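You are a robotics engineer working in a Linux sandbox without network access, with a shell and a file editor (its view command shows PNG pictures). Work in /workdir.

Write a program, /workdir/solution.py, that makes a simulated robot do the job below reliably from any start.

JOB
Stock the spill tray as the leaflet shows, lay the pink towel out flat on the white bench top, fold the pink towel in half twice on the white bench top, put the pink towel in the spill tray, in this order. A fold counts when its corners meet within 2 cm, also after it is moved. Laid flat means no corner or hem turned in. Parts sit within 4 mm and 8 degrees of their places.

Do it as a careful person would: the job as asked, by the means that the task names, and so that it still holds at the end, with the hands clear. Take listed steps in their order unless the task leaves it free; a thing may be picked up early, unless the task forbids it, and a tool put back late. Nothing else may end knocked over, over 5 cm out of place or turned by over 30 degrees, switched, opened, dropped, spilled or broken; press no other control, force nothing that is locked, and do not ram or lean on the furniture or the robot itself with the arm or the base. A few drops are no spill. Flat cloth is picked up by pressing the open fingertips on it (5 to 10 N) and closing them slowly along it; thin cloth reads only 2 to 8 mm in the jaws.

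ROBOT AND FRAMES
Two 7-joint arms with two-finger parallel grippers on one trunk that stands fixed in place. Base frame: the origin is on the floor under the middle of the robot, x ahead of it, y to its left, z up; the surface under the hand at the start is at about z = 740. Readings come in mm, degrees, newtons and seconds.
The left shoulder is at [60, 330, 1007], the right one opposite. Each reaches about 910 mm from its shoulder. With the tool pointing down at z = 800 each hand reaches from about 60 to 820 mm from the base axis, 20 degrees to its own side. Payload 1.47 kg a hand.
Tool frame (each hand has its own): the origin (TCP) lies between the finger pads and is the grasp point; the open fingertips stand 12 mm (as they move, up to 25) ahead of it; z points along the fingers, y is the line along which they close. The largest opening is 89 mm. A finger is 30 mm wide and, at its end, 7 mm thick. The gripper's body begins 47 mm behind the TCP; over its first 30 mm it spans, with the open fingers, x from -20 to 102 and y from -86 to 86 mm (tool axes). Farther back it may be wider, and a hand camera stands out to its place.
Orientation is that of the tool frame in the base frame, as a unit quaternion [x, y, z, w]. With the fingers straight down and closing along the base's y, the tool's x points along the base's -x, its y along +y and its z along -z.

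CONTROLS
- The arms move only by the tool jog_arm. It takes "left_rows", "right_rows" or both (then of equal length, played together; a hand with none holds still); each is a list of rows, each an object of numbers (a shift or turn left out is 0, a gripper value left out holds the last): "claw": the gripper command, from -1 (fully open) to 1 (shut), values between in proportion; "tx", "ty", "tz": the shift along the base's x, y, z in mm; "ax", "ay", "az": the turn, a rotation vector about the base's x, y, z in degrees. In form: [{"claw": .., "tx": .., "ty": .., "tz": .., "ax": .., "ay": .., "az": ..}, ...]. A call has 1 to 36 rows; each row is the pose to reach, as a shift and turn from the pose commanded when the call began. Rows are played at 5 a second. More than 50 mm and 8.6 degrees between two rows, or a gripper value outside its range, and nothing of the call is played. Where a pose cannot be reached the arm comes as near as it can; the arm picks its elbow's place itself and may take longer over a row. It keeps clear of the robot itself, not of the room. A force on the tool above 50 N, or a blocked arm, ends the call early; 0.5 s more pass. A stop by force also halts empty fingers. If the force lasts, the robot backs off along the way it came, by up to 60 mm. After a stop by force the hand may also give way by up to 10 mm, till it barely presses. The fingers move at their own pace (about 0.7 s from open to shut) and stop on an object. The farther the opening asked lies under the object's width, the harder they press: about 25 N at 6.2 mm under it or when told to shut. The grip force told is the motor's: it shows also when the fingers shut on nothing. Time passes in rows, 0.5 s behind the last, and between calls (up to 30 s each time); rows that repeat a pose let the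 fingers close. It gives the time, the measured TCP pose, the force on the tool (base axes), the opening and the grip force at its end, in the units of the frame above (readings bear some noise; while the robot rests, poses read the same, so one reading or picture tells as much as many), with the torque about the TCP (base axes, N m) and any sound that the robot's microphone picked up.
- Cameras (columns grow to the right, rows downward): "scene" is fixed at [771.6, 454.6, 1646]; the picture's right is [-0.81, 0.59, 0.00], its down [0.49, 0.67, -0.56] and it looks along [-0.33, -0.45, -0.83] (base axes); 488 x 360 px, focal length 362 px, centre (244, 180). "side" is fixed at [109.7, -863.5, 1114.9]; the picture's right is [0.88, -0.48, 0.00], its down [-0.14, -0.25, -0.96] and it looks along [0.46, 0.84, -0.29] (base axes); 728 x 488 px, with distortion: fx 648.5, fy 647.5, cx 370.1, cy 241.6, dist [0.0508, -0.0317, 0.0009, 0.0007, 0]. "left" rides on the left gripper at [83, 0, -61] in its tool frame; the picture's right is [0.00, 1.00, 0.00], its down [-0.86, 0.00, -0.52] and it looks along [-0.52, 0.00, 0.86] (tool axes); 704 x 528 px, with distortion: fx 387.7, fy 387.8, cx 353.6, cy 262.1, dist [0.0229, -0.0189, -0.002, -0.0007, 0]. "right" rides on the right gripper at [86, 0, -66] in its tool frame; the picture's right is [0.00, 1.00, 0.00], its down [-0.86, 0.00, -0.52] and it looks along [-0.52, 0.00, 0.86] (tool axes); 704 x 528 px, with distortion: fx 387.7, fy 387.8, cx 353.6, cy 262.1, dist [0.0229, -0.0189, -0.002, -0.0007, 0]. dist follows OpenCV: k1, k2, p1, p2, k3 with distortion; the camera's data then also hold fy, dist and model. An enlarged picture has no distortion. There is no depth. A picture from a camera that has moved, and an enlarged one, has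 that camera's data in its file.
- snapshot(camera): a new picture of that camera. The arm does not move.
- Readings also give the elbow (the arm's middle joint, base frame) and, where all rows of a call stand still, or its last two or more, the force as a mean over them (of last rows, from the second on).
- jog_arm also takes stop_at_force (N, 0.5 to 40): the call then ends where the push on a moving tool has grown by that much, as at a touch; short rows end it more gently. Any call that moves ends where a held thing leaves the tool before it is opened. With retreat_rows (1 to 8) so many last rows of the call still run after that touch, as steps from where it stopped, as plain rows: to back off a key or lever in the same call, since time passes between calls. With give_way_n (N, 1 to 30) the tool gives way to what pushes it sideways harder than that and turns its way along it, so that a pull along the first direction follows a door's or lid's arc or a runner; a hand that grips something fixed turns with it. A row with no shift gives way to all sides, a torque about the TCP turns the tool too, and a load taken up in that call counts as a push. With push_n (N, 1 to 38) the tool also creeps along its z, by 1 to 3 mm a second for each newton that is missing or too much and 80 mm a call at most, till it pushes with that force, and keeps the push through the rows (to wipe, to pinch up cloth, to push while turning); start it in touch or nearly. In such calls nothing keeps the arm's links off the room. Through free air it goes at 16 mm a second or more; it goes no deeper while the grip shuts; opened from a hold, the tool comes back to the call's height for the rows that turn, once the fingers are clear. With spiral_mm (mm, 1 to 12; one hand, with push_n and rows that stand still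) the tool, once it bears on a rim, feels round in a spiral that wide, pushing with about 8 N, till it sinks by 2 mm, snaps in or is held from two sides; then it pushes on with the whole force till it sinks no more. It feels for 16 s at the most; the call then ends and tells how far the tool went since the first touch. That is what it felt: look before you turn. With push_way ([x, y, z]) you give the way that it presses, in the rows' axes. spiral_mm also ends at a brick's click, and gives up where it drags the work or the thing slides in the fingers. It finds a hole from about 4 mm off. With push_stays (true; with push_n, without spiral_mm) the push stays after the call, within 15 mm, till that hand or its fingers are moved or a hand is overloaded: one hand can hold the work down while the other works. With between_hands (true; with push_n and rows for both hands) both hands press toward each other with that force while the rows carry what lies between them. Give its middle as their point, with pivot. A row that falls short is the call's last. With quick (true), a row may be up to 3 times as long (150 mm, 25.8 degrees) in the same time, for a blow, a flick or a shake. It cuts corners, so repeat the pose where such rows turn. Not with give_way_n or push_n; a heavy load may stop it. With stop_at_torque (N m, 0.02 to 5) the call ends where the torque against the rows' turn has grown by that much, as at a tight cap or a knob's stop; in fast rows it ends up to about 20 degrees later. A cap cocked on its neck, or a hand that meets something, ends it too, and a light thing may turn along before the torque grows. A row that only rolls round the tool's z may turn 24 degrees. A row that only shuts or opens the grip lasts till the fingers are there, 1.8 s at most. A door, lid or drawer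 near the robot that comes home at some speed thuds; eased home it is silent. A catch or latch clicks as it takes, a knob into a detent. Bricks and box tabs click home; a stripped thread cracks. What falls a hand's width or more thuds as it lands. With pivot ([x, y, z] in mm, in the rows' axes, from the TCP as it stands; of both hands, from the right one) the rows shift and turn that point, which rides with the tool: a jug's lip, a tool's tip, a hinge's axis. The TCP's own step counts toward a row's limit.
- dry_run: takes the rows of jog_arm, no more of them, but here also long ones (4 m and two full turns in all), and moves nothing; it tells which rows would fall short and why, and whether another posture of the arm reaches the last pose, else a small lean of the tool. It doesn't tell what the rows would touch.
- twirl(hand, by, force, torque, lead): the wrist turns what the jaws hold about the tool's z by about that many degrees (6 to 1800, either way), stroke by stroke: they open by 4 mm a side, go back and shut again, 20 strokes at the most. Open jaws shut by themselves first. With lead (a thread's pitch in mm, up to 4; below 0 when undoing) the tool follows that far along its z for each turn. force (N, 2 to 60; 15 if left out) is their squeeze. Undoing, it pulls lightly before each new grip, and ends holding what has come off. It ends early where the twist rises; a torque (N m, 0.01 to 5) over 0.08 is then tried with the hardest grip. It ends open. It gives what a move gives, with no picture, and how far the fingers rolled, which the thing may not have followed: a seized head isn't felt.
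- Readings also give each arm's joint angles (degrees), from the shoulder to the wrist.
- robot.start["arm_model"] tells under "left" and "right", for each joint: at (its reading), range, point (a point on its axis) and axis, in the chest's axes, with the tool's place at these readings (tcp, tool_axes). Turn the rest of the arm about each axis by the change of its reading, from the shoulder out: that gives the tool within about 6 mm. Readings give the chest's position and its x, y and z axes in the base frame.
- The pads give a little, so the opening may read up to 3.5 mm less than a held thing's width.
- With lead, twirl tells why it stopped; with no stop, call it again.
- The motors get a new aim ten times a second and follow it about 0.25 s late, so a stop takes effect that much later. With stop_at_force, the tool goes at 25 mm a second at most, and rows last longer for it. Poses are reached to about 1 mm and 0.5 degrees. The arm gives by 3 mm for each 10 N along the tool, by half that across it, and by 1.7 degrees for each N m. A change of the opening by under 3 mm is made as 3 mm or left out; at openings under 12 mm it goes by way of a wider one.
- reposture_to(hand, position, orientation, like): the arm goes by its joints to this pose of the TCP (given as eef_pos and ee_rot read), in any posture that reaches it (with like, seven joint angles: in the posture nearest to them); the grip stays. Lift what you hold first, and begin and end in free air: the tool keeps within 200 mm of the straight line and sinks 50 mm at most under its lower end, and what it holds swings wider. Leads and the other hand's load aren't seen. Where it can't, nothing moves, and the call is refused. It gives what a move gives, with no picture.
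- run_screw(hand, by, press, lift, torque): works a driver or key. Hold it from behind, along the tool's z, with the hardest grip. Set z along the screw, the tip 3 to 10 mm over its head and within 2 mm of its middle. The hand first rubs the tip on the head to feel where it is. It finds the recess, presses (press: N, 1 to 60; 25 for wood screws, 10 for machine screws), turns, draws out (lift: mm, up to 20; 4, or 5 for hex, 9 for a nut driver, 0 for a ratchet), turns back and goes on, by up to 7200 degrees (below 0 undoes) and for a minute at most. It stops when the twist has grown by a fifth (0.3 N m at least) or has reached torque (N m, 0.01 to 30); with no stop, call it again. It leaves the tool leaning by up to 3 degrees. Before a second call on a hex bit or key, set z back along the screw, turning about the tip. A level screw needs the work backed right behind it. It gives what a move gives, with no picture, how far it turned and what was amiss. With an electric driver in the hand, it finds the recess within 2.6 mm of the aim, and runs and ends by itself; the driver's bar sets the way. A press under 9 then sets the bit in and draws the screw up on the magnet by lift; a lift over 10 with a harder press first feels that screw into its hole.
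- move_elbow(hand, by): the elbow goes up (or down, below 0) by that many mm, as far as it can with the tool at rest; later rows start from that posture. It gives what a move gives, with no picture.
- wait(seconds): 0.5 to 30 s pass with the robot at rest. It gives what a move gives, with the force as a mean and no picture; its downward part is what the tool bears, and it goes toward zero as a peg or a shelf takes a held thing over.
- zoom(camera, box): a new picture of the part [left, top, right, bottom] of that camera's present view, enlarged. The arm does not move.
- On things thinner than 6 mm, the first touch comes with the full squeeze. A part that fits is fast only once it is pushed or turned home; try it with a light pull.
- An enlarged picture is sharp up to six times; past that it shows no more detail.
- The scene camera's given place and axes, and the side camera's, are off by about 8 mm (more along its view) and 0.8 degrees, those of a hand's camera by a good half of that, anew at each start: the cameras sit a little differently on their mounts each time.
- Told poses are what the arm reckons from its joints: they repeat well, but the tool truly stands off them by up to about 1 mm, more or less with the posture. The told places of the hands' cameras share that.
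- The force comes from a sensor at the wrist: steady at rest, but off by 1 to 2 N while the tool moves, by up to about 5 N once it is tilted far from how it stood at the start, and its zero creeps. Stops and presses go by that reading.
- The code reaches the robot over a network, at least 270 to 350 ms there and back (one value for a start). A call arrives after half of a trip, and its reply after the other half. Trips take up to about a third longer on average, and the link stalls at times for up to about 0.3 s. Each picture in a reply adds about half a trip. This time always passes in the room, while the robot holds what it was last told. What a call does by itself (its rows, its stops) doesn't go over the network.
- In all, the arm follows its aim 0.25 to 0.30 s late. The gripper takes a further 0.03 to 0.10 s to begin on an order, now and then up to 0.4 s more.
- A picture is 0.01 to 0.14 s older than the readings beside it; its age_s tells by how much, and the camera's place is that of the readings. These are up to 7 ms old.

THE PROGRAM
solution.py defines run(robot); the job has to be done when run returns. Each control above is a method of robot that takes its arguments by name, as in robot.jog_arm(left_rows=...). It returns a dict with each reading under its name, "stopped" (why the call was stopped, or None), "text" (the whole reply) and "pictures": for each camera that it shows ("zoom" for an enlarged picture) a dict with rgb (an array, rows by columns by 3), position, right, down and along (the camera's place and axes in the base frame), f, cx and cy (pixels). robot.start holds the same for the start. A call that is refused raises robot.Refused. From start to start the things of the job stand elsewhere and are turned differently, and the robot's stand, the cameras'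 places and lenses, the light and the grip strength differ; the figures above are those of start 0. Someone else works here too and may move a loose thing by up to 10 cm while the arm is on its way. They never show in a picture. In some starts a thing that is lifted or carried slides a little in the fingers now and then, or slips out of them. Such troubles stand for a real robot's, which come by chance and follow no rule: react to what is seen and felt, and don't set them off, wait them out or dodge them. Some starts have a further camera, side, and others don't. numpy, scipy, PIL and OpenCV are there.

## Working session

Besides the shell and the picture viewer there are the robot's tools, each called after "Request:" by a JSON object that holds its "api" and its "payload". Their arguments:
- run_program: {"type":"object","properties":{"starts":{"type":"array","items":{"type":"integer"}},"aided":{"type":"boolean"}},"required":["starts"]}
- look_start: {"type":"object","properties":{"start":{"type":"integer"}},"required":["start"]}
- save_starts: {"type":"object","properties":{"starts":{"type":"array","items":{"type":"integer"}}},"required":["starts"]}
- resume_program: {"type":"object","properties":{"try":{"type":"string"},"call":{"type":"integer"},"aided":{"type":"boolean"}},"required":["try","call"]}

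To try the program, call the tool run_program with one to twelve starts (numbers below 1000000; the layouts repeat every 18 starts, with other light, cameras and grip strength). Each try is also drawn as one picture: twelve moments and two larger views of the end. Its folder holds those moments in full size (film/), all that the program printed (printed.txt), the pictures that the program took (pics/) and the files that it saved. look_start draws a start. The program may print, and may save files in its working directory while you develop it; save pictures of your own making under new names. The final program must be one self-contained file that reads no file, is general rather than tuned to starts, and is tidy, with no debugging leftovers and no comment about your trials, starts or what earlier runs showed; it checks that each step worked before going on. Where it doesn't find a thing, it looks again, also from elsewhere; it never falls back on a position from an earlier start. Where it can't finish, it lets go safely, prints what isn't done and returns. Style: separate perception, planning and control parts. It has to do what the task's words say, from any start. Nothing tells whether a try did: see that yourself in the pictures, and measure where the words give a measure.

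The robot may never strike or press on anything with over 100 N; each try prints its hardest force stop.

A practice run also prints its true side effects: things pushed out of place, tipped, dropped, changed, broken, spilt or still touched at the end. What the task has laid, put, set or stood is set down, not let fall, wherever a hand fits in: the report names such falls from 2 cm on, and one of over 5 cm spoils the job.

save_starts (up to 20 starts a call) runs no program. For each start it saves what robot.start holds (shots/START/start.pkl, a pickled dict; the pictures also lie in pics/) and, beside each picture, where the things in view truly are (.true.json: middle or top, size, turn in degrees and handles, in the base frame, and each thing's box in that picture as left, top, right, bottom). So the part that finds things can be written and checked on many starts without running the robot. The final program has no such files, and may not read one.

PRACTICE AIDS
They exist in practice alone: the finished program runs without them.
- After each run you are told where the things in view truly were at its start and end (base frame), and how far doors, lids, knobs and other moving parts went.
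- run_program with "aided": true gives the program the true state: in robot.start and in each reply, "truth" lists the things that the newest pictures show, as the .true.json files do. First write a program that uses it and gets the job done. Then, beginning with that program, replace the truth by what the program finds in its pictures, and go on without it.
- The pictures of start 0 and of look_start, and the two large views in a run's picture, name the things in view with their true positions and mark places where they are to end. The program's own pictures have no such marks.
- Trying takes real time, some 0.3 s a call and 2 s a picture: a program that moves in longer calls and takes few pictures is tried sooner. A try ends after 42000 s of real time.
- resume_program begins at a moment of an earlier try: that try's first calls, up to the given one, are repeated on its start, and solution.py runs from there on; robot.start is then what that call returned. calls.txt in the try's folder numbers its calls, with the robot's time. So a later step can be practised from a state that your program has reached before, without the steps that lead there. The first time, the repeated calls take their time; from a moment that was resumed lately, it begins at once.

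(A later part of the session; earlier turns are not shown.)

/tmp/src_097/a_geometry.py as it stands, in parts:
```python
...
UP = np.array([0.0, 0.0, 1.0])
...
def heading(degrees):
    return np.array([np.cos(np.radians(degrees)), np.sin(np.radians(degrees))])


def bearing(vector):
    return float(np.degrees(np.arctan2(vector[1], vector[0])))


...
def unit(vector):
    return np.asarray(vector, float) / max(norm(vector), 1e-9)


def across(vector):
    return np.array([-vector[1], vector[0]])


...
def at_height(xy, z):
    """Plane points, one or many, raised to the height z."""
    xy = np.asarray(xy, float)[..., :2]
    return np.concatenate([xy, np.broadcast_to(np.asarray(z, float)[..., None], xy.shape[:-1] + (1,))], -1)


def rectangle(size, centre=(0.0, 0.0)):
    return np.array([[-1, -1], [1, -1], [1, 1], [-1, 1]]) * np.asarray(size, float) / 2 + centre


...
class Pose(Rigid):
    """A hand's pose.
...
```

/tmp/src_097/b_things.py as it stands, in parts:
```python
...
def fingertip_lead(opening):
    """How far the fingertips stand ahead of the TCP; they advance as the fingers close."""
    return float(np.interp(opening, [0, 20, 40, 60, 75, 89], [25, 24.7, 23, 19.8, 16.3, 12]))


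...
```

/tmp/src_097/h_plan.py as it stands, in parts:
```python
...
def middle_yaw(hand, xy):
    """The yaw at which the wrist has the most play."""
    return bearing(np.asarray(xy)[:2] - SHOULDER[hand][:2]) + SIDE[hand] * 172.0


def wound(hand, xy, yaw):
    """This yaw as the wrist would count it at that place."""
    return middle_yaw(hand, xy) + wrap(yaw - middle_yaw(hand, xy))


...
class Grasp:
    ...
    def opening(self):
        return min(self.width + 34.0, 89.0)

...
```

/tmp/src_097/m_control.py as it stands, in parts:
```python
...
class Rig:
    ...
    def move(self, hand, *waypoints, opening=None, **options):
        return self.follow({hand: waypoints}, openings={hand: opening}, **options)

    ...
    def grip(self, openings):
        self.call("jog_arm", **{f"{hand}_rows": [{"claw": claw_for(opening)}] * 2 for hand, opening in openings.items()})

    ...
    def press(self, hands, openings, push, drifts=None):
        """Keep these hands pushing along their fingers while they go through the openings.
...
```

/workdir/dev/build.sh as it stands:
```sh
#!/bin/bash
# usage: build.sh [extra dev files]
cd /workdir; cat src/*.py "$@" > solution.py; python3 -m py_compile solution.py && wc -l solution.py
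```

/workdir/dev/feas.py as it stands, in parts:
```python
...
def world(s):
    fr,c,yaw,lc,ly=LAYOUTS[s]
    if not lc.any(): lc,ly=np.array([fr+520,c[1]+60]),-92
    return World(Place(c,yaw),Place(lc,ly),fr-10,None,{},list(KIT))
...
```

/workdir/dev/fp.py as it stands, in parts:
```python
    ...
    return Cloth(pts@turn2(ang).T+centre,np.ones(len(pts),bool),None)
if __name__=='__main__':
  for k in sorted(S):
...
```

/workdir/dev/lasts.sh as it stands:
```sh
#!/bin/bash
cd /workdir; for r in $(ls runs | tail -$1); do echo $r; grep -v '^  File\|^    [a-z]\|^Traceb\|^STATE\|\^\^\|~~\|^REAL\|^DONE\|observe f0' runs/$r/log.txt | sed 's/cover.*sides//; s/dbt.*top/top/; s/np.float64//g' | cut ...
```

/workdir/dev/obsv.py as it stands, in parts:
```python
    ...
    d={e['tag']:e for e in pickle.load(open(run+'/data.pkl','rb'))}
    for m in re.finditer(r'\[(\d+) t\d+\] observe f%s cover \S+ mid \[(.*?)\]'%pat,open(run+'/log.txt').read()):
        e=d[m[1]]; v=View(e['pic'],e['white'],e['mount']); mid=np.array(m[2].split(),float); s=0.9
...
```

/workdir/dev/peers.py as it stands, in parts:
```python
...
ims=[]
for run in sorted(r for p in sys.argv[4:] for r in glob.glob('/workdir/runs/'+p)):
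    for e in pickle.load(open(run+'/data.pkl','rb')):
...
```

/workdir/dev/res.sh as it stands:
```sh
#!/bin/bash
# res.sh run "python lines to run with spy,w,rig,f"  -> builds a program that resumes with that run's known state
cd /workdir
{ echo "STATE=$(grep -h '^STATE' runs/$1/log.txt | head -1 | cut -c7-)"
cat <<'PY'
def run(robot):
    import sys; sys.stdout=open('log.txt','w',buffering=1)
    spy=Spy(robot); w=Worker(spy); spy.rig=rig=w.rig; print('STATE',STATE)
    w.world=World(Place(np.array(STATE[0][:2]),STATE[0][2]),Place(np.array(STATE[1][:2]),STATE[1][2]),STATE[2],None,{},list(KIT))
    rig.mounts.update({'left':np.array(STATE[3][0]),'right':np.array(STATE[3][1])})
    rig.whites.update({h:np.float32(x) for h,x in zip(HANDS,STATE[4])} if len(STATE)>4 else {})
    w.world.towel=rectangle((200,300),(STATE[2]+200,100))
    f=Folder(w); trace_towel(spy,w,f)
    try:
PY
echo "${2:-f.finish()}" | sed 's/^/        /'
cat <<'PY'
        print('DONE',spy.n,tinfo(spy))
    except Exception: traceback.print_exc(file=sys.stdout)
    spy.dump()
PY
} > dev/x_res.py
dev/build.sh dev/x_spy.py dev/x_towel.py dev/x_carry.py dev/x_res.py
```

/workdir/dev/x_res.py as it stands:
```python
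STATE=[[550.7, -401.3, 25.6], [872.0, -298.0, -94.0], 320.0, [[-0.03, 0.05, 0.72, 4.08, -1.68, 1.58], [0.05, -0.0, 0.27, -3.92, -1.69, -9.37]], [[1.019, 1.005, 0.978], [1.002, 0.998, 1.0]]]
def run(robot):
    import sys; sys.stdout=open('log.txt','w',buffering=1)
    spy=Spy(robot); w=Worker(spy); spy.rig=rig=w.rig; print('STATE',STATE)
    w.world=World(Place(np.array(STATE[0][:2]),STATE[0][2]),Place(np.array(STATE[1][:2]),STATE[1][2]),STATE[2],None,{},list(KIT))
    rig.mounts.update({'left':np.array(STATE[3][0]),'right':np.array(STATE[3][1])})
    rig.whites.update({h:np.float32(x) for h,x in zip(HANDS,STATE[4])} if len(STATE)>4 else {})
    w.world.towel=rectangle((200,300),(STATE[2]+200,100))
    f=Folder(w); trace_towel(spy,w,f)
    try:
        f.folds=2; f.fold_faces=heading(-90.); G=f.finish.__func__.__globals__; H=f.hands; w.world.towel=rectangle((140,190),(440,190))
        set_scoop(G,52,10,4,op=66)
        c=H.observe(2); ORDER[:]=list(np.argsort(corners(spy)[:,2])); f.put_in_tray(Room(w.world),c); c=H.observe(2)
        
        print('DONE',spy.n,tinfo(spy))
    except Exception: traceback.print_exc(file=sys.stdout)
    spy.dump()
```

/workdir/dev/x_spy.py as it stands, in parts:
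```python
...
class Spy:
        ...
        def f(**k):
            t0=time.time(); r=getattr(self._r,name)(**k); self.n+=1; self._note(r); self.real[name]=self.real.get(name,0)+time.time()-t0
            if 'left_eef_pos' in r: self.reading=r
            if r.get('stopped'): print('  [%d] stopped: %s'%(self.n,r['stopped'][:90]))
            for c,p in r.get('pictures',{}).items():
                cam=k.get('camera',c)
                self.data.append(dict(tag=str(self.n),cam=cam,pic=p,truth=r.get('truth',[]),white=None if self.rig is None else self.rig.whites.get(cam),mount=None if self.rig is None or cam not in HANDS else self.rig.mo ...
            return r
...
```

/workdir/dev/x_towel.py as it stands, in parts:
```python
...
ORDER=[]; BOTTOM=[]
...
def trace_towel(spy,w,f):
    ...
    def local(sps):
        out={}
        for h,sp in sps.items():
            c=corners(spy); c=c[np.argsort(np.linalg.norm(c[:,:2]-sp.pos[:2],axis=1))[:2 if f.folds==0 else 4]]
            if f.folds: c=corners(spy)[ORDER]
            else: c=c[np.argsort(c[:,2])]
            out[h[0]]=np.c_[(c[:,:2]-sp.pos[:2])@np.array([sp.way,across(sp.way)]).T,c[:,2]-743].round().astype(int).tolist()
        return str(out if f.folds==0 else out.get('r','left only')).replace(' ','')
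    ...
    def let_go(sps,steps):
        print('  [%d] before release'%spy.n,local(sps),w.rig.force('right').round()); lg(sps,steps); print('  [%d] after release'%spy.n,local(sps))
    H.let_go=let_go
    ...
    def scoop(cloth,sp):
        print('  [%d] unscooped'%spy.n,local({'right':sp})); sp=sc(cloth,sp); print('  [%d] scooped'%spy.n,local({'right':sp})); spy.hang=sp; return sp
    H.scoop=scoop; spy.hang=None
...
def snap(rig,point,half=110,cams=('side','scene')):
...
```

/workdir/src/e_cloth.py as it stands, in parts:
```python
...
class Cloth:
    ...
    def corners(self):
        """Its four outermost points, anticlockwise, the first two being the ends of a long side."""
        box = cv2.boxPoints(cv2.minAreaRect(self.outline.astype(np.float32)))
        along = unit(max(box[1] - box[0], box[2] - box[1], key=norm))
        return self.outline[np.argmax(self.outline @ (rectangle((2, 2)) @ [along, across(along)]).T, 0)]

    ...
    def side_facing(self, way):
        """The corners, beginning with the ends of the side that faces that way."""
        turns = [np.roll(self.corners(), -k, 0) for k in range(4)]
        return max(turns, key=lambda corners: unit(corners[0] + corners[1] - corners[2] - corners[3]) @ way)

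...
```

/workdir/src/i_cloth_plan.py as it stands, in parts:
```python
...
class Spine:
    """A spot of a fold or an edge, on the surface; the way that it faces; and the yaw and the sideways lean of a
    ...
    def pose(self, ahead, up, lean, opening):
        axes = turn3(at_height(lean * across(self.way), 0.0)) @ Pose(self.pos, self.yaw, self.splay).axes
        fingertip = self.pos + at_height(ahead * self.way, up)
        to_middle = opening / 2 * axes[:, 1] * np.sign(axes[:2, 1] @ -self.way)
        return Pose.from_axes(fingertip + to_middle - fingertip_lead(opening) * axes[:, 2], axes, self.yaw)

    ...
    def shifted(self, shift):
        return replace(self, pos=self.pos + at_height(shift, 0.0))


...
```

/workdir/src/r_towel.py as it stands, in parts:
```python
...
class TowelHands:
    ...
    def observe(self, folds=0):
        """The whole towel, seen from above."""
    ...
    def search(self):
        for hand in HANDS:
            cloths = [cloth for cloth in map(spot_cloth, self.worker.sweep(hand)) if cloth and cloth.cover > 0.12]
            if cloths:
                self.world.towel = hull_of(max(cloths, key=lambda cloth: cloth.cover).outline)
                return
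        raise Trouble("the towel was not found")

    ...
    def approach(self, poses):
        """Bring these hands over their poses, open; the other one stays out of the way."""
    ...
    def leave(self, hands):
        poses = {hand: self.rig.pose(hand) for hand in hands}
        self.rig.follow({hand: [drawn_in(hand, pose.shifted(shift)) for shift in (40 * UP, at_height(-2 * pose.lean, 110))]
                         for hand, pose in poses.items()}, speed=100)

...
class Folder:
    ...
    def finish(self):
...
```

Request:
{"api": "run_program", "payload": {"starts": [60,61,62,63,64,65,66,67,68,69,70,71], "aided": true}}

```text
start 60: the program ran to its end; ended at 2690 s after 1013 calls; force stops 0; side effects: none; picture: runs/101_start60/film.png
truly, at the start (base frame, mm): spill tray middle [459.0, -249.0, 756.0], turned 113.0 degrees; disinfectant bottle middle [452.0, 320.0, 796.0], turned -176.0 degrees; absorbent shaker middle [687.0, 292.0, 785.0], turned 66.0 degrees; glove pack middle [488.0, 69.0, 782.0], turned 42.0 degrees; waste bag roll middle [359.0, 245.0, 787.0], turned -103.0 degrees; wipe pack middle [509.0, -20.0, 777.0], turned -80.0 degrees; pink towel middle [352.0, 43.0, 759.0], its own corners [[378.0, 67.0, 743.0], [414.0, -67.0, 743.0], [264.0, -63.0, 743.0], [337.0, 101.0, 777.0]], 33% lying open; white bench top top [578.0, -80.0, 740.0], turned -90.0 degrees; spill tray top [491.0, -235.0, 744.0], turned 113.0 degrees; leaflet middle [750.0, -210.0, 873.0], turned -91.0 degrees
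truly, at the end (base frame, mm): spill tray middle [459.0, -249.0, 756.0], turned 113.0 degrees; disinfectant bottle middle [406.0, -377.0, 800.0], turned -123.0 degrees; absorbent shaker middle [385.0, -326.0, 789.0], turned 119.0 degrees; glove pack middle [366.0, -281.0, 786.0], turned 113.0 degrees; waste bag roll middle [349.0, -242.0, 791.0], turned -65.0 degrees; wipe pack middle [332.0, -199.0, 781.0], turned -67.0 degrees; pink towel middle [388.0, 204.0, 751.0], its own corners [[361.0, 57.0, 743.0], [306.0, 414.0, 748.0], [519.0, 339.0, 743.0], [352.0, 46.0, 746.0]], 60% lying open; white bench top top [578.0, -80.0, 740.0], turned -90.0 degrees; spill tray top [491.0, -235.0, 744.0], turned 113.0 degrees

start 61: the program ran to its end; ended at 2873 s after 1115 calls; force stops 0; side effects: none; picture: runs/101_start61/film.png
truly, at the start (base frame, mm): spill tray middle [535.0, -371.0, 756.0], turned 117.0 degrees; disinfectant bottle middle [429.0, 226.0, 796.0], turned 31.0 degrees; absorbent shaker middle [671.0, 198.0, 785.0], turned -61.0 degrees; glove pack middle [837.0, 176.0, 782.0], turned -168.0 degrees; waste bag roll middle [572.0, -154.0, 787.0], turned -56.0 degrees; wipe pack middle [577.0, 311.0, 777.0], turned -154.0 degrees; pink towel middle [522.0, 19.0, 760.0], its own corners [[540.0, 43.0, 743.0], [610.0, -70.0, 743.0], [456.0, -109.0, 743.0], [522.0, 76.0, 806.0]], 33% lying open; white bench top top [678.0, -130.0, 740.0], turned -90.0 degrees; spill tray top [565.0, -355.0, 744.0], turned 117.0 degrees
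truly, at the end (base frame, mm): spill tray middle [535.0, -371.0, 756.0], turned 117.0 degrees; disinfectant bottle middle [492.0, -502.0, 800.0], turned 88.0 degrees; absorbent shaker middle [466.0, -453.0, 789.0], turned -4.0 degrees; glove pack middle [443.0, -407.0, 786.0], turned -63.0 degrees; waste bag roll middle [425.0, -371.0, 791.0], turned -44.0 degrees; wipe pack middle [403.0, -329.0, 781.0], turned -63.0 degrees; pink towel middle [476.0, 237.0, 747.0], its own corners [[431.0, 424.0, 771.0], [377.0, 79.0, 748.0], [384.0, 56.0, 743.0], [438.0, 429.0, 743.0]], 51% lying open; white bench top top [678.0, -130.0, 740.0], turned -90.0 degrees; spill tray top [565.0, -355.0, 744.0], turned 117.0 degrees

start 62: the program ran to its end; ended at 2719 s after 1078 calls; force stops 0; side effects: none; picture: runs/101_start62/film.png
truly, at the start (base frame, mm): spill tray middle [554.0, -505.0, 756.0], turned -27.0 degrees; disinfectant bottle middle [822.0, 118.0, 796.0], turned 69.0 degrees; absorbent shaker middle [655.0, 259.0, 785.0], turned 141.0 degrees; glove pack middle [398.0, 232.0, 782.0], turned 106.0 degrees; waste bag roll middle [607.0, 342.0, 787.0], turned 57.0 degrees; wipe pack middle [687.0, 168.0, 777.0], turned 147.0 degrees; pink towel middle [465.0, -22.0, 759.0], its own corners [[483.0, -9.0, 743.0], [546.0, -127.0, 743.0], [380.0, -135.0, 743.0], [472.0, 124.0, 743.0]], 36% lying open; white bench top top [678.0, -130.0, 740.0], turned -90.0 degrees; spill tray top [538.0, -536.0, 744.0], turned -27.0 degrees
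truly, at the end (base frame, mm): spill tray middle [554.0, -505.0, 756.0], turned -27.0 degrees; disinfectant bottle middle [513.0, -375.0, 800.0], turned -18.0 degrees; absorbent shaker middle [563.0, -400.0, 789.0], turned 80.0 degrees; glove pack middle [606.0, -422.0, 786.0], turned -27.0 degrees; waste bag roll middle [644.0, -440.0, 791.0], turned -31.0 degrees; wipe pack middle [685.0, -462.0, 781.0], turned 63.0 degrees; pink towel middle [504.0, 224.0, 743.0], its own corners [[366.0, 403.0, 747.0], [374.0, 30.0, 743.0], [640.0, 40.0, 745.0], [637.0, 418.0, 743.0]], 99% lying open; white bench top top [678.0, -130.0, 740.0], turned -90.0 degrees; spill tray top [539.0, -536.0, 744.0], turned -27.0 degrees

start 63: the program ran to its end; ended at 2598 s after 1057 calls; force stops 0; side effects: none; picture: runs/101_start63/film.png
truly, at the start (base frame, mm): spill tray middle [578.0, -310.0, 756.0], turned 1.0 degrees; disinfectant bottle middle [434.0, 280.0, 796.0], turned -34.0 degrees; absorbent shaker middle [378.0, 50.0, 785.0], turned -171.0 degrees; glove pack middle [555.0, 99.0, 782.0], turned -133.0 degrees; waste bag roll middle [645.0, -96.0, 787.0], turned 115.0 degrees; wipe pack middle [609.0, 207.0, 777.0], turned -59.0 degrees; pink towel middle [479.0, -63.0, 760.0], its own corners [[503.0, -29.0, 743.0], [553.0, -155.0, 743.0], [384.0, -171.0, 743.0], [480.0, -6.0, 794.0]], 30% lying open; white bench top top [678.0, -180.0, 740.0], turned -90.0 degrees; spill tray top [578.0, -345.0, 744.0], turned 1.0 degrees
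truly, at the end (base frame, mm): spill tray middle [578.0, -310.0, 756.0], turned 1.0 degrees; disinfectant bottle middle [480.0, -214.0, 800.0], turned -107.0 degrees; absorbent shaker middle [534.0, -212.0, 789.0], turned 70.0 degrees; glove pack middle [583.0, -212.0, 786.0], turned -179.0 degrees; waste bag roll middle [627.0, -211.0, 791.0], turned -45.0 degrees; wipe pack middle [672.0, -210.0, 781.0], turned -90.0 degrees; pink towel middle [512.0, 87.0, 743.0], its own corners [[700.0, 226.0, 744.0], [323.0, 225.0, 743.0], [328.0, -51.0, 743.0], [701.0, -51.0, 747.0]], 100% lying open; white bench top top [678.0, -180.0, 740.0], turned -90.0 degrees; spill tray top [578.0, -345.0, 744.0], turned 1.0 degrees; leaflet middle [896.0, -266.0, 873.0], turned -84.0 degrees; reagent jar cap middle [948.0, 430.0, 837.0], turned -75.0 degrees; reagent jar middle [948.0, 430.0, 791.0], turned -75.0 degrees

start 64: the program ran to its end; ended at 2740 s after 1142 calls; force stops 0; side effects: none; picture: runs/101_start64/film.png
truly, at the start (base frame, mm): spill tray middle [552.0, -402.0, 756.0], turned 26.0 degrees; disinfectant bottle middle [763.0, 202.0, 796.0], turned -31.0 degrees; absorbent shaker middle [660.0, 171.0, 785.0], turned 12.0 degrees; glove pack middle [433.0, 369.0, 782.0], turned -27.0 degrees; waste bag roll middle [824.0, 286.0, 787.0], turned -118.0 degrees; wipe pack middle [688.0, 39.0, 777.0], turned -21.0 degrees; pink towel middle [449.0, -66.0, 760.0], its own corners [[476.0, -41.0, 743.0], [507.0, -177.0, 743.0], [361.0, -170.0, 743.0], [433.0, -14.0, 794.0]], 32% lying open; white bench top top [678.0, -130.0, 740.0], turned -90.0 degrees; spill tray top [566.0, -433.0, 744.0], turned 26.0 degrees
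truly, at the end (base frame, mm): spill tray middle [552.0, -402.0, 756.0], turned 26.0 degrees; disinfectant bottle middle [422.0, -355.0, 800.0], turned -42.0 degrees; absorbent shaker middle [472.0, -331.0, 789.0], turned -26.0 degrees; glove pack middle [517.0, -309.0, 786.0], turned -155.0 degrees; waste bag roll middle [555.0, -292.0, 791.0], turned -151.0 degrees; wipe pack middle [597.0, -271.0, 781.0], turned -64.0 degrees; pink towel middle [510.0, 102.0, 745.0], its own corners [[322.0, 239.0, 743.0], [694.0, 231.0, 745.0], [687.0, -39.0, 743.0], [376.0, -27.0, 743.0]], 88% lying open; white bench top top [678.0, -130.0, 740.0], turned -90.0 degrees; spill tray top [566.0, -433.0, 744.0], turned 26.0 degrees; leaflet middle [870.0, -298.0, 873.0], turned -95.0 degrees; reagent jar cap middle [948.0, 480.0, 837.0], turned -75.0 degrees; reagent jar middle [948.0, 480.0, 791.0], turned -75.0 degrees

start 65: the program ran to its end; ended at 528 s after 269 calls; force stops 0; side effects: none; picture: runs/101_start65/film.png
truly, at the start (base frame, mm): spill tray middle [464.0, -403.0, 756.0], turned -169.0 degrees; disinfectant bottle middle [457.0, 301.0, 796.0], turned 32.0 degrees; absorbent shaker middle [670.0, 161.0, 785.0], turned 103.0 degrees; glove pack middle [444.0, 178.0, 782.0], turned 90.0 degrees; waste bag roll middle [262.0, 197.0, 787.0], turned 137.0 degrees; wipe pack middle [628.0, -170.0, 777.0], turned 75.0 degrees; pink towel middle [339.0, 33.0, 761.0], its own corners [[352.0, 64.0, 743.0], [411.0, -63.0, 743.0], [251.0, -76.0, 743.0], [391.0, 77.0, 787.0]], 28% lying open; white bench top top [578.0, -80.0, 740.0], turned -90.0 degrees; spill tray top [457.0, -369.0, 744.0], turned -169.0 degrees; leaflet middle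 [767.0, -200.0, 873.0], turned -89.0 degrees
truly, at the end (base frame, mm): spill tray middle [464.0, -403.0, 756.0], turned -169.0 degrees; disinfectant bottle middle [577.0, -480.0, 800.0], turned -29.0 degrees; absorbent shaker middle [523.0, -490.0, 789.0], turned 67.0 degrees; glove pack middle [465.0, -382.0, 786.0], turned 26.0 degrees; waste bag roll middle [262.0, 197.0, 787.0], turned 137.0 degrees; wipe pack middle [628.0, -170.0, 777.0], turned 75.0 degrees; pink towel middle [339.0, 33.0, 761.0], its own corners [[352.0, 64.0, 743.0], [411.0, -63.0, 743.0], [251.0, -76.0, 743.0], [391.0, 77.0, 787.0]], 28% lying open; white bench top top [578.0, -80.0, 740.0], turned -90.0 degrees; spill tray top [457.0, -369.0, 744.0], turned -169.0 degrees; leaflet middle [767.0, -200.0, 873.0], turned -89.0 degrees

start 66: the program ran to its end; ended at 2712 s after 1105 calls; force stops 0; side effects: none; picture: runs/101_start66/film.png
truly, at the start (base frame, mm): spill tray middle [457.0, -449.0, 756.0], turned -4.0 degrees; disinfectant bottle middle [473.0, 359.0, 796.0], turned -40.0 degrees; absorbent shaker middle [567.0, 18.0, 785.0], turned -109.0 degrees; glove pack middle [610.0, 305.0, 782.0], turned 158.0 degrees; waste bag roll middle [338.0, 252.0, 787.0], turned -167.0 degrees; wipe pack middle [596.0, 129.0, 777.0], turned 128.0 degrees; pink towel middle [391.0, 61.0, 760.0], its own corners [[408.0, 85.0, 743.0], [495.0, -24.0, 743.0], [322.0, -46.0, 743.0], [365.0, 104.0, 793.0]], 33% lying open; white bench top top [578.0, -80.0, 740.0], turned -90.0 degrees; spill tray top [455.0, -484.0, 744.0], turned -4.0 degrees; leaflet middle [754.0, -289.0, 873.0], turned -99.0 degrees
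truly, at the end (base frame, mm): spill tray middle [458.0, -450.0, 756.0], turned -4.0 degrees; disinfectant bottle middle [370.0, -344.0, 800.0], turned -74.0 degrees; absorbent shaker middle [425.0, -348.0, 789.0], turned -159.0 degrees; glove pack middle [473.0, -351.0, 786.0], turned 176.0 degrees; waste bag roll middle [514.0, -355.0, 791.0], turned 61.0 degrees; wipe pack middle [561.0, -358.0, 781.0], turned 86.0 degrees; pink towel middle [447.0, -474.0, 757.0], its own corners [[345.0, -532.0, 755.0], [353.0, -535.0, 750.0], [367.0, -547.0, 747.0], [349.0, -526.0, 770.0]], 28% lying open; white bench top top [578.0, -80.0, 740.0], turned -90.0 degrees; spill tray top [455.0, -484.0, 744.0], turned -4.0 degrees; leaflet middle [754.0, -289.0, 873.0], turned -99.0 degrees; filter paper carton middle [848.0, -660.0, 754.0], turned -90.0 degrees

start 67: the program ran to its end; ended at 2560 s after 1005 calls; force stops 0; side effects: none; picture: runs/101_start67/film.png
truly, at the start (base frame, mm): spill tray middle [446.0, -359.0, 756.0], turned -130.0 degrees; disinfectant bottle middle [592.0, 127.0, 796.0], turned 109.0 degrees; absorbent shaker middle [351.0, 292.0, 785.0], turned -172.0 degrees; glove pack middle [300.0, 142.0, 782.0], turned -68.0 degrees; waste bag roll middle [553.0, -38.0, 787.0], turned -175.0 degrees; wipe pack middle [468.0, 178.0, 777.0], turned -111.0 degrees; pink towel middle [449.0, 4.0, 758.0], its own corners [[464.0, 28.0, 743.0], [524.0, -104.0, 743.0], [376.0, -128.0, 744.0], [425.0, 167.0, 743.0]], 39% lying open; white bench top top [578.0, -130.0, 740.0], turned -90.0 degrees; spill tray top [419.0, -337.0, 744.0], turned -130.0 degrees; leaflet middle [758.0, -350.0, 873.0], turned -90.0 degrees
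truly, at the end (base frame, mm): spill tray middle [446.0, -359.0, 756.0], turned -130.0 degrees; disinfectant bottle middle [582.0, -351.0, 800.0], turned -51.0 degrees; absorbent shaker middle [548.0, -392.0, 789.0], turned -17.0 degrees; glove pack middle [517.0, -430.0, 786.0], turned 50.0 degrees; waste bag roll middle [489.0, -461.0, 791.0], turned 9.0 degrees; wipe pack middle [458.0, -496.0, 781.0], turned 49.0 degrees; pink towel middle [435.0, 247.0, 747.0], its own corners [[359.0, 62.0, 744.0], [387.0, 437.0, 747.0], [379.0, 434.0, 770.0], [346.0, 77.0, 751.0]], 51% lying open; white bench top top [578.0, -130.0, 740.0], turned -90.0 degrees; spill tray top [419.0, -337.0, 744.0], turned -130.0 degrees; reagent jar cap middle [848.0, 480.0, 837.0], turned -75.0 degrees

start 68: the program ran to its end; ended at 2705 s after 1088 calls; force stops 0; side effects: none; picture: runs/101_start68/film.png
truly, at the start (base frame, mm): spill tray middle [505.0, -258.0, 756.0], turned -137.0 degrees; disinfectant bottle middle [738.0, 168.0, 796.0], turned 45.0 degrees; absorbent shaker middle [656.0, 280.0, 785.0], turned -133.0 degrees; glove pack middle [563.0, 265.0, 782.0], turned -66.0 degrees; waste bag roll middle [554.0, 115.0, 787.0], turned 132.0 degrees; wipe pack middle [584.0, -6.0, 777.0], turned 27.0 degrees; pink towel middle [417.0, 122.0, 761.0], its own corners [[442.0, 144.0, 743.0], [466.0, 2.0, 743.0], [324.0, 16.0, 743.0], [449.0, 182.0, 783.0]], 32% lying open; white bench top top [628.0, 20.0, 740.0], turned -90.0 degrees; spill tray top [482.0, -233.0, 744.0], turned -137.0 degrees; leaflet middle [843.0, -113.0, 873.0], turned -82.0 degrees
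truly, at the end (base frame, mm): spill tray middle [505.0, -258.0, 756.0], turned -137.0 degrees; disinfectant bottle middle [642.0, -266.0, 800.0], turned -16.0 degrees; absorbent shaker middle [602.0, -303.0, 789.0], turned 44.0 degrees; glove pack middle [565.0, -337.0, 786.0], turned 43.0 degrees; waste bag roll middle [535.0, -365.0, 791.0], turned -50.0 degrees; wipe pack middle [502.0, -396.0, 781.0], turned -137.0 degrees; pink towel middle [486.0, -243.0, 756.0], its own corners [[511.0, -132.0, 753.0], [514.0, -134.0, 763.0], [495.0, -139.0, 763.0], [501.0, -130.0, 747.0]], 27% lying open; white bench top top [628.0, 20.0, 740.0], turned -90.0 degrees; spill tray top [482.0, -233.0, 744.0], turned -137.0 degrees

start 69: the program ran to its end; ended at 2721 s after 1056 calls; force stops 0; side effects: none; picture: runs/101_start69/film.png
truly, at the start (base frame, mm): spill tray middle [538.0, -334.0, 756.0], turned -130.0 degrees; disinfectant bottle middle [740.0, 359.0, 796.0], turned 106.0 degrees; absorbent shaker middle [540.0, 405.0, 785.0], turned -6.0 degrees; glove pack middle [709.0, 100.0, 782.0], turned 134.0 degrees; waste bag roll middle [598.0, 318.0, 787.0], turned 146.0 degrees; wipe pack middle [408.0, 303.0, 777.0], turned -12.0 degrees; pink towel middle [490.0, 32.0, 761.0], its own corners [[502.0, 70.0, 743.0], [590.0, -48.0, 743.0], [444.0, -83.0, 743.0], [509.0, 66.0, 805.0]], 28% lying open; white bench top top [678.0, -30.0, 740.0], turned -90.0 degrees; spill tray top [511.0, -312.0, 744.0], turned -130.0 degrees; leaflet middle [912.0, -150.0, 873.0], turned -92.0 degrees
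truly, at the end (base frame, mm): spill tray middle [538.0, -334.0, 756.0], turned -130.0 degrees; disinfectant bottle middle [676.0, -322.0, 800.0], turned -85.0 degrees; absorbent shaker middle [641.0, -365.0, 789.0], turned 163.0 degrees; glove pack middle [608.0, -404.0, 786.0], turned 50.0 degrees; waste bag roll middle [581.0, -435.0, 791.0], turned -44.0 degrees; wipe pack middle [551.0, -469.0, 781.0], turned 140.0 degrees; pink towel middle [565.0, 160.0, 748.0], its own corners [[630.0, 395.0, 743.0], [656.0, 28.0, 745.0], [422.0, -24.0, 755.0], [546.0, 160.0, 743.0]], 47% lying open; white bench top top [678.0, -30.0, 740.0], turned -90.0 degrees; spill tray top [511.0, -312.0, 744.0], turned -130.0 degrees; leaflet middle [912.0, -150.0, 873.0], turned -92.0 degrees; reagent jar middle [948.0, 580.0, 791.0], turned -75.0 degrees

start 70: the program ran to its end; ended at 2698 s after 1078 calls; force stops 0; side effects: none; picture: runs/101_start70/film.png
truly, at the start (base frame, mm): spill tray middle [452.0, -265.0, 756.0], turned -165.0 degrees; disinfectant bottle middle [445.0, 347.0, 796.0], turned -126.0 degrees; absorbent shaker middle [334.0, 213.0, 785.0], turned -38.0 degrees; glove pack middle [512.0, 107.0, 782.0], turned -18.0 degrees; waste bag roll middle [591.0, 297.0, 787.0], turned 66.0 degrees; wipe pack middle [630.0, 408.0, 777.0], turned 57.0 degrees; pink towel middle [329.0, 55.0, 761.0], its own corners [[349.0, 77.0, 743.0], [401.0, -48.0, 743.0], [264.0, -56.0, 743.0], [294.0, 205.0, 786.0]], 34% lying open; white bench top top [578.0, -80.0, 740.0], turned -90.0 degrees; spill tray top [443.0, -232.0, 744.0], turned -165.0 degrees; leaflet middle [768.0, -247.0, 873.0], turned -98.0 degrees
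truly, at the end (base frame, mm): spill tray middle [452.0, -265.0, 756.0], turned -165.0 degrees; disinfectant bottle middle [569.0, -335.0, 800.0], turned 175.0 degrees; absorbent shaker middle [516.0, -350.0, 789.0], turned -98.0 degrees; glove pack middle [468.0, -363.0, 786.0], turned 15.0 degrees; waste bag roll middle [428.0, -375.0, 791.0], turned 22.0 degrees; wipe pack middle [383.0, -386.0, 781.0], turned 15.0 degrees; pink towel middle [441.0, -249.0, 756.0], its own corners [[533.0, -178.0, 756.0], [510.0, -162.0, 754.0], [494.0, -157.0, 759.0], [524.0, -166.0, 747.0]], 28% lying open; white bench top top [578.0, -80.0, 740.0], turned -90.0 degrees; spill tray top [443.0, -232.0, 744.0], turned -165.0 degrees; leaflet middle [768.0, -247.0, 873.0], turned -98.0 degrees

start 71: the program ran to its end; ended at 2662 s after 1065 calls; force stops 0; side effects: none; picture: runs/101_start71/film.png
truly, at the start (base frame, mm): spill tray middle [438.0, -263.0, 756.0], turned -85.0 degrees; disinfectant bottle middle [719.0, 172.0, 796.0], turned 117.0 degrees; absorbent shaker middle [451.0, 370.0, 785.0], turned 145.0 degrees; glove pack middle [488.0, 143.0, 782.0], turned -14.0 degrees; waste bag roll middle [466.0, 234.0, 787.0], turned -75.0 degrees; wipe pack middle [340.0, 345.0, 777.0], turned -148.0 degrees; pink towel middle [379.0, 37.0, 760.0], its own corners [[403.0, 72.0, 743.0], [453.0, -55.0, 743.0], [284.0, -71.0, 743.0], [380.0, 94.0, 794.0]], 30% lying open; white bench top top [578.0, -80.0, 740.0], turned -90.0 degrees; spill tray top [404.0, -267.0, 744.0], turned -85.0 degrees; leaflet middle [728.0, -194.0, 873.0], turned -97.0 degrees; reagent jar cap middle [848.0, 530.0, 837.0], turned -75.0 degrees; reagent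 jar middle [848.0, 530.0, 791.0], turned -75.0 degrees
truly, at the end (base frame, mm): spill tray middle [438.0, -263.0, 756.0], turned -85.0 degrees; disinfectant bottle middle [528.0, -159.0, 800.0], turned -28.0 degrees; absorbent shaker middle [533.0, -215.0, 789.0], turned -14.0 degrees; glove pack middle [538.0, -263.0, 786.0], turned -85.0 degrees; waste bag roll middle [542.0, -304.0, 791.0], turned 156.0 degrees; wipe pack middle [545.0, -350.0, 781.0], turned 95.0 degrees; pink towel middle [366.0, 203.0, 751.0], its own corners [[346.0, 314.0, 768.0], [389.0, 85.0, 748.0], [299.0, 16.0, 745.0], [319.0, 165.0, 759.0]], 38% lying open; white bench top top [578.0, -80.0, 740.0], turned -90.0 degrees; spill tray top [404.0, -266.0, 744.0], turned -85.0 degrees
```

```bash
cd /workdir; tail -22 runs/101_start65/log.txt | grep -v '^  File\|^    [a-z]\|\^\^\|~~' | sed 's/np.float64//g; s/array//g' | cut -c1-190; cat > dev/ft.py <<'EOF'
"""ft.py runs : table of the fold attempts"""
import re,sys,glob
import numpy as np
def table(pats):
  rows=[]
  for run in [r for a in pats for r in sorted(glob.glob('/workdir/runs/'+a),key=lambda r:int(r.split('start')[1]))]:
    for part in open(run+'/log.txt').read().split('\nPAR ')[1:]:
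        R=dict(run=run,start=run.split('start')[1],par=eval(part.split('\n')[0].split(' ',1)[1]),ev=[],rel=[],sides=[],at=[],read=[])
        for l in part.splitlines()[1:]:
            m=re.search(r'\[(\d+) t\d+\] observe f(\d).*ang (\S+) sides \[(.*?)\]',l)
            if m:
                if m[2]=='0' and R['ev'][-1:]!=['pinch'] : break
                r=re.search(r'REL (\[\[.*?\]\])',l)
                if r: R['rel'].append(eval(r[1])); R['sides'].append([int(x) for x in m[4].split()]); R['at'].append(int(m[1])); R['ev'].append(('a%s '%m[3] if m[2]=='1' else '')+r[1].replace(' ','').replace('],[','|')[1:-1]+(' M'+re.search(r'max (\d+)',l)[1] if 'max' in l else '')+('W' if 'well' in l else ' d%d'%(R['sides'][-1][0]-R['sides'][-1][2]) if m[2]=='2' else ''))
                if 'well' in l: break
            m=re.search(r"take \{.*?\} \{'l': (\S+), 'r': (\S+)\}",l)
            if m: R['ev'].append('%s/%s'%(m[1],m[2])); R['read'].append((float(m[1]),float(m[2])))
            m=re.search(r"scoop \{'r': \((\S+),",l)
            if m: R['ev'].append('sc'+m[1])
            m=re.match(r'  (REJECTED|NO PLAN)',l)
            if m: R['ev'].append(m[1][:5]); break
            if 'MISHAP' in l: R['ev'].append(l.split()[-1])
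            if 'Error' in l: R['ev'].append(l[:30])
        R['n']=re.search(r'\[(\d+)',part); R['n']=R['n'] and R['n'][1]; rows.append(R)
  return rows
if __name__=='__main__':
    for R in sorted(table(sys.argv[1:]),key=lambda R:str(list(R['par'].values())[0])): print(R['start']+'@'+str(R['n']),''.join(map(str,R['par'].values())),*R['ev'])
EOF
python dev/ft.py '101_*'
```

```text
  [233 t454] take ('right', False, 'lean', 52, False)
  [235 t459] measure ('right', 'glove pa', None)
  [235 t459] take ('right', False, 'lean', 0, True)
  [247 t480] search [-10.  -55.5 -19. ] -26.0 LYING 89 | z744 tilt0
  [251 t491] measure ('right', 'glove pa', '[ 3.3 -6.   0.5] -0.2 up | z744 tilt0')
  [251 t491] take ('right', False, 'lean', 52, False)
  [253 t496] measure ('right', 'glove pa', None)
  [253 t496] take ('right', False, 'lean', 0, True)
  [265 t516] search [-10.1 -54.6 -19. ] -26.0 LYING 89 | z744 tilt0
  [269 t527] measure ('right', 'glove pa', '[ 2.9 -4.8  0.5] -0.2 up | z744 tilt0')
  [269 t527] take ('right', False, 'lean', 52, False)
Traceback (most recent call last):
<run_path>.Trouble: the glove pack is not in its pocket
REAL 398 {'jog_arm': 236, 'reposture_to': 73, 'snapshot': 75} 91 pics
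60@317 A0 pinch 3.9/4.3
60@393 A1 3.9/3.9 carry
61@259 A1 NO PL
61@823 A1 NO PL
62@453 A0 NO PL
62@473 A1 NO PL
62@495 A0 4.9/4.1 a-5 [10,14|2,-4] 9.9/10.4 [-5,0|-10,1|-22,-8] M23 d-5 sc10.4 [12,-8|-6,-4|-24,9] M40W
62@724 A1 NO PL
62@923 A1 NO PL
63@338 A1 NO PL
63@421 A1 4.9/3.5 a-5 [11,16|2,-3] 10.8/8.9 [-2,0|-14,13|-21,4] M21 d3 sc10.5 [14,-19|-5,0|-18,9] M42W
63@868 A0 NO PL
64@423 A1 NO PL
64@445 A1 5.9/3.5 a-6 [13,15|-1,-1] 8.8/7.7 [0,-2|-4,3|-13,-12] M17 d-6 sc11.5 [9,-19|-8,6|-29,19] M53W
64@765 A1 NO PL
64@973 A0 5.9/4.5 a-7 [13,18|-2,2] 9.1/8.0 [7,-4|-1,8|-7,1] M14 d1 sc8.8 [16,-15|-13,29|-21,35] M62W
66@328 A0 4.8/3.9 a2 [15,15|0,2] 10.9/8.1 [-2,1|-4,6|-13,-5] M14 d4 sc14.0 [8,-10|0,1|-9,5] M23W
66@709 A0 3.9/4.8 a4 [11,13|9,-2] 9.5/9.2 [0,9|26,-7|14,-17] M30 d13 sc10.4 [17,-20|30,-27|16,-25] M40W
66@877 A0 3.6/5.9 a5 [9,14|1,6] 9.2/7.6 [5,2|12,-11|0,-17] M19 d18 sc8.4 [19,-15|24,-29|10,-31] M38W
67@265 A1 6.4/3.9 a-7 [15,16|5,4] 8.4/8.4 [2,5|6,0|-11,-12] M21 d-7 sc12.0 [2,1|-1,-8|-15,-5] M18W
67@674 A1 4.8/5.6 a0 [18,18|2,-2] 8.1/8.1 [1,0|6,10|-15,1] M22 d19 sc8.4 [4,-6|13,-10|-16,10] M35W
67@943 A1 4.8/5.3 a-4 [15,17|5,-1] REJEC
67@991 A0 4.5/4.5
68@590 A1 6.1/3.5 a3 [14,14|6,-9] 10.4/10.7 [-5,3|-8,13|-26,8] M26 d9 sc13.3 [6,-7|-7,12|-23,21] M40W
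68@771 A0 NO PL
69@491 A0 NO PL
70@463 A1 4.8/4.0 a-3 [14,13|-2,3] 8.8/10.4 [4,-2|4,-4|-11,-20] M23 d15 sc11.2 [4,-3|2,-7|-11,-4] M15W
70@761 A0 4.8/4.8 a5 [8,12|7,0] 9.1/8.3 [1,7|22,-7|5,-9] M25 d17 sc8.3 [8,-8|13,-1|-10,17] M31W
70@1006 A1 6.4/3.5 a-5 [12,16|-3,1] 10.4/8.0 [3,-5|-3,0|-12,-13] M17 d-8 sc12.0
71@493 A0 NO PL
71@570 A0 4.1/6.9 a4 [14,15|-2,5] 10.8/8.0 [4,-2|2,-8|-8,-17] M19 d8 sc14.0 [8,-17|-6,-1|-13,-5] M24W
71@896 A0 6.4/4.1 a-1 [10,17|5,0] 11.2/8.4 [1,4|-3,10|-17,2] M18 d-1 sc8.8 [7,-7|-2,4|-14,8] M26W
60@240 B1 3.5/5.9 carry
60@412 B0 4.3/3.9 fold_once
60@598 B1 pinch 6.6/6.2 fold_once
60@881 B0 pinch 6.6/6.2 fold_once
61@324 B0 NO PL
61@1005 B1 pinch 7.3/4.4
61@1044 B0 pinch 4.4/6.0
61@1084 B0 pinch 6.8/6.5
62@346 B1 NO PL
62@704 B1 NO PL
62@766 B1 NO PL
62@968 B1 4.1/6.1 fold_once
62@1050 B0 NO PL
62@1070 B1 NO PL
63@576 B0 5.1/6.8 fold_once
63@890 B0 5.9/6.5 fold_once
63@966 B1 4.1/6.5 fold_once
63@1050 B1 NO PL
64@403 B0 NO PL
64@636 B1 NO PL
64@788 B0 4.5/4.9 a3 [20,16|7,0] 10.1/7.3 [0,7|2,1|0,-11] M18 d3 sc8.0 [12,-9|16,-10|1,-6] M19W
66@552 B1 3.9/6.4 a6 [15,11|4,-1] 9.5/8.7 [-1,4|5,-4|-7,-10] M15 d18 sc14.0 [1,-6|1,-9|-12,-9] M15W
66@1035 B0 4.5/5.9 a3 [19,14|7,4] 8.1/8.1 [3,7|17,0|16,-17] M26 d-6 sc9.2
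67@461 B0 3.6/5.9 fold_once
67@544 B1 6.4/4.5 a-2 [9,14|7,1] 10.4/8.1 [0,6|3,-3|-6,-5] M12 d-5 sc10.9 [3,-2|5,-13|-9,-3] M17W
67@860 B1 3.9/6.4 fold_once
68@279 B0 6.1/4.1 a0 [15,11|9,1] 9.3/7.5 [1,9|10,8|0,-3] M14 d4 sc9.6 [8,-5|15,1|-2,8] M18W
68@826 B0 6.1/4.3 a-4 [12,14|8,1] 8.4/7.2 [1,7|5,2|-3,-2] M9 d-6 sc13.9 [4,-5|-5,12|-19,22] M36W
68@1018 B0 6.4/4.3 a-2 [16,14|5,0] 10.7/7.2 [0,5|-1,2|-6,-13] M19 d1 sc14.5
69@353 B1 5.9/6.4 fold_once
69@513 B1 5.9/5.3 a-5 [-21,17|4,1] 8.1/8.7 [2,2|3,5|-4,11] M11 d-4 sc8.4 [9,-11|12,-11|-12,14] M34W
69@924 B1 NO PL
70@259 B0 4.5/6.1 a7 [23,12|2,7] 8.0/9.6 [7,1|24,-6|21,-24] M31 d-4 sc8.8 [21,-21|26,-15|20,-18] M30W
71@301 B1 4.1/6.4 fold_once
71@792 B1 6.4/6.4 fold_once
```

```bash
cd /workdir && cat > dev/tt.py <<'EOF'
"""tt.py runs: transfer stages: halves' offset, lower T-B, upper T-B as (out,lat)"""
import re,sys,glob
import numpy as np
for run in [r for a in sys.argv[1:] for r in sorted(glob.glob('/workdir/runs/'+a))]:
    for part in open(run+'/log.txt').read().split('] unscooped')[1:]:
        part='unscooped'+part[:2500]; out=[]
        for key in ('unscooped',' scooped','hanging','before release'):
            m=re.search(key+r' (\[\[.*?\]\])(.*)',part)
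            if not m: break
            c=np.array(eval(m[1]),float); p=-c[:,[2,1]] if key=='hanging' else -c[:,:2]
            if key==' scooped': continue
            out.append('%3d,%3d %3d,%3d %3d,%3d c%3d'%(*((p[2]+p[3]-p[0]-p[1])/2),*(p[1]-p[0]),*(p[2]-p[3]),p[:,1].mean())+(' w%3d '%(c[0,0]-c[3,0])+m[2][6:].replace('.','').replace(' ','') if key=='hanging' else ''))
        print(run[-2:],re.search(r"scoop \{'r': \((\S+),",part)[1].rjust(4),' | '.join(out))
EOF
python dev/tt.py '101_*'
```

```text
62 10.4 -14, -3  -5, -1  13,  9 c 60 | -24,  6   0, -7  27, -9 c 58 w 59 [0-0] | -21,  6  12, -8  19,-13 c 61
63 10.5 -15, 10  -2,  0   8,  8 c 57 | -28, 13   1,-13  19, -8 c 59 w 47 [-00] | -18, 14  14,-19  13, -9 c 64
64 11.5  -8, -3   0, -2   9, 13 c 64 | -25, 17   0,-15  23, -9 c 54 w 46 [-00] | -23, 21   9,-18  21,-13 c 60
64  8.0   1, -8   0,  7   2, 12 c 69 |  -8, -4   3, -5  20, -3 c 63 w 55 [0-0] |   2, -3  12, -9  15, -4 c 67
64  8.8  -7,  7   7, -4   7,  6 c 63 | -16, 30   0,-10  13, -3 c 48 w 50 [00] | -25, 39  16,-17   8, -7 c 58
66 14.0  -8,  1  -2,  1  10, 10 c 61 | -21,  5   5,-10  19, -3 c 61 w 45 [-00] |  -9,  8   7,-11  11, -4 c 66
66 14.0   0, -9  -1,  4  12,  7 c 70 | -18, -4  -2,  0  18,  1 c 62 w 53 [-00] |  -7, -6   1, -6  13,  0 c 70
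66 10.4  20,-16   0,  9  11, 11 c 71 |   1,-14  16,-14  17, -1 c 63 w 18 [-00] |  15,-16  16,-20  14, -2 c 67
66  8.4   4,-15   5,  2  11,  6 c 72 |   0,-17  16, -5  19,  5 c 74 w 61 [-0-0] |   7,-23  19,-15  15,  2 c 73
66  9.2  15,-12   3,  7   1, 17 c 67 |   1,-12  12, -9  13,  9 c 67 w 43 [-0-0] |  13,-10  15,-11   4,  6 c 70
67 12.0  -4, -8   3,  5  18, 10 c 66 | -19, -8  -2,  4  19, -3 c 67 w 31 [-0-0] |  -9, -7   1,  1  14, -3 c 70
67 10.9  -1, -7   0,  6   9,  2 c 66 | -17, -6  -1,  2  19,-12 c 65 w 41 [0-0] |  -4, -6   4, -3  14,-10 c 68
67  8.4  -4,  6   1,  0  22,  6 c 57 | -16,  6   2,  0  36,-20 c 63 w 38 [00] |  -4,  2   3, -6  29,-19 c 66
68  9.6   4, -2   1,  9  11, 10 c 66 |  -8,  5   4,  1  22, -4 c 58 w 42 [00] |   2,  6   8, -5  17, -6 c 58
68 13.3 -14,  9  -4,  4  18,  4 c 61 | -28, 20   0,  0  23, -8 c 59 w 30 [-00] | -18, 20   6, -7  16, -9 c 64
68 13.9   0, -3   1,  7   8,  5 c 68 | -23, 19   0, -2  20, -9 c 58 w 29 [-00] | -14, 20   5, -6  14,-10 c 65
68 14.5  -4, -8   0,  5   7, 15 c 65 | -17,  0   4, -7  25, -9 c 60 w 28 [-00] |  -5, -3   6, -9  18, -9 c 68
69  8.4  -1,  7   2,  2   6, -6 c 58 |  -9,  2   1, -6  19,-21 c 52 w 31 [0-0] |  -4,  7   9,-11  23,-25 c 57
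70  8.8  19,-16   7,  1   3, 18 c 68 |   3, -3  18,-16  16,  2 c 63 w 39 [-00] |  12, -6  21,-21   7,  4 c 63
70 11.2  -6,-10   4, -2  16, 15 c 65 | -20, -2   0,  0  21, -1 c 63 w 47 [00] |  -6, -3   3, -4  14, -3 c 68
70  8.3  14,-11   1,  7  17,  1 c 72 | -10, 12   0, -2  21,-14 c 50 w 30 [00] |  -2, 12   8, -9  23,-19 c 54
70 12.0  -9, -3   3, -5  10, 12 c 62 | -27, 19   0, -9  21, -9 c 52 w 40 [-00] | -23, 19   5,-14  15, -8 c 56
71 14.0  -5,-11   4, -2  11,  9 c 70 | -23,  6   4,-14  15,  5 c 64 w 49 [-00] | -13,  5   8,-17   7,  4 c 67
71  8.8 -10,  5   2,  4  14,  6 c 63 | -20, 10   0,  0  18, -6 c 59 w 22 [-00] | -12,  9   8, -8  13, -3 c 61
```

```bash
cd /workdir && cat >> dev/x_carry.py <<'EOF'
def roof(spy,w,f,op=86,push=15,shut=0,along=False,back=0,side=0,lift=70,rpush=6,pics=True):
    """pinch the packet from above, lift it, set it down again"""
    H=f.hands; rig=w.rig; c=H.observe(2); ORDER[:]=ORDER or list(np.argsort(corners(spy)[:,2]))
    k=c.side_facing(f.fold_faces); way=unit(k[0]+k[1]-k[2]-k[3]); mid=k.mean(0)-back*way-side*across(way)
    sp=Spine(at_height(mid,740),way,0); show=lambda t:print('  ',t,spy.local({'right':sp}),rig.opening('right'),rig.pose('right').pos[2])
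    yaw=min((wound('right',mid,bearing(way)+t+90*along) for t in(0,180)),key=lambda y:abs(y-middle_yaw('right',mid)))
    p=Pose(at_height(mid,740+24+fingertip_lead(op)+8),yaw); H.approach({'right':p}); rig.move('right',p,opening=op,speed=100); show('over')
    rig.press(['right'],[op]*8+list(np.arange(op-4,max(shut,20),-4))+[shut]*4,push); rig.grip({'right':shut}); show('shut')
    if pics: snap(rig,at_height(mid,770),110)
    q=rig.pose('right'); rig.move('right',q.shifted(lift*UP),speed=50); show('lifted')
    if pics: snap(rig,at_height(mid,790),110)
    rig.move('right',q.shifted(6*UP),speed=40); show('down')
    rig.press(['right'],[shut]*3+list(np.linspace(rig.opening('right')+6,op,14)),rpush); H.leave(['right']); show('left')
    if pics: snap(rig,at_height(mid,770),110)
    H.observe(2)
EOF
cat > dev/t3.sh <<'EOF'
#!/bin/bash
cd /workdir; dev/res.sh ${2:-048_start10} "f.folds=2; f.fold_faces=heading(-90.); G=f.finish.__func__.__globals__; H=f.hands; w.world.towel=rectangle((140,190),(440,190))
$1" >/dev/null
EOF
chmod +x dev/t3.sh; dev/t3.sh "roof(spy,w,f)"
```

```text
(no output)
```

Request:
{"api": "resume_program", "payload": {"try": "098_start10", "call": 385, "aided": true}}

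```text
start 10: the program ran to its end; ended at 932 s after 20 calls; force stops 0; side effects: none; picture: runs/102_start10/film.png
truly, at the start (base frame, mm): spill tray middle [552.0, -402.0, 756.0], turned 26.0 degrees; disinfectant bottle middle [763.0, 202.0, 796.0], turned -31.0 degrees; absorbent shaker middle [660.0, 171.0, 785.0], turned 12.0 degrees; glove pack middle [433.0, 369.0, 782.0], turned -27.0 degrees; waste bag roll middle [824.0, 286.0, 787.0], turned -118.0 degrees; wipe pack middle [688.0, 39.0, 777.0], turned -21.0 degrees; pink towel middle [449.0, -66.0, 760.0], its own corners [[476.0, -41.0, 743.0], [507.0, -177.0, 743.0], [361.0, -170.0, 743.0], [433.0, -14.0, 794.0]], 32% lying open; white bench top top [678.0, -130.0, 740.0], turned -90.0 degrees; spill tray top [566.0, -433.0, 744.0], turned 26.0 degrees
truly, at the end (base frame, mm): spill tray middle [552.0, -402.0, 756.0], turned 26.0 degrees; disinfectant bottle middle [423.0, -354.0, 800.0], turned -64.0 degrees; absorbent shaker middle [472.0, -332.0, 789.0], turned -24.0 degrees; glove pack middle [517.0, -309.0, 786.0], turned -154.0 degrees; waste bag roll middle [554.0, -291.0, 791.0], turned -152.0 degrees; wipe pack middle [596.0, -272.0, 781.0], turned -65.0 degrees; pink towel middle [444.0, 198.0, 756.0], its own corners [[375.0, 276.0, 743.0], [369.0, 267.0, 762.0], [374.0, 280.0, 754.0], [372.0, 279.0, 748.0]], 23% lying open; white bench top top [678.0, -130.0, 740.0], turned -90.0 degrees; spill tray top [566.0, -433.0, 744.0], turned 26.0 degrees
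```

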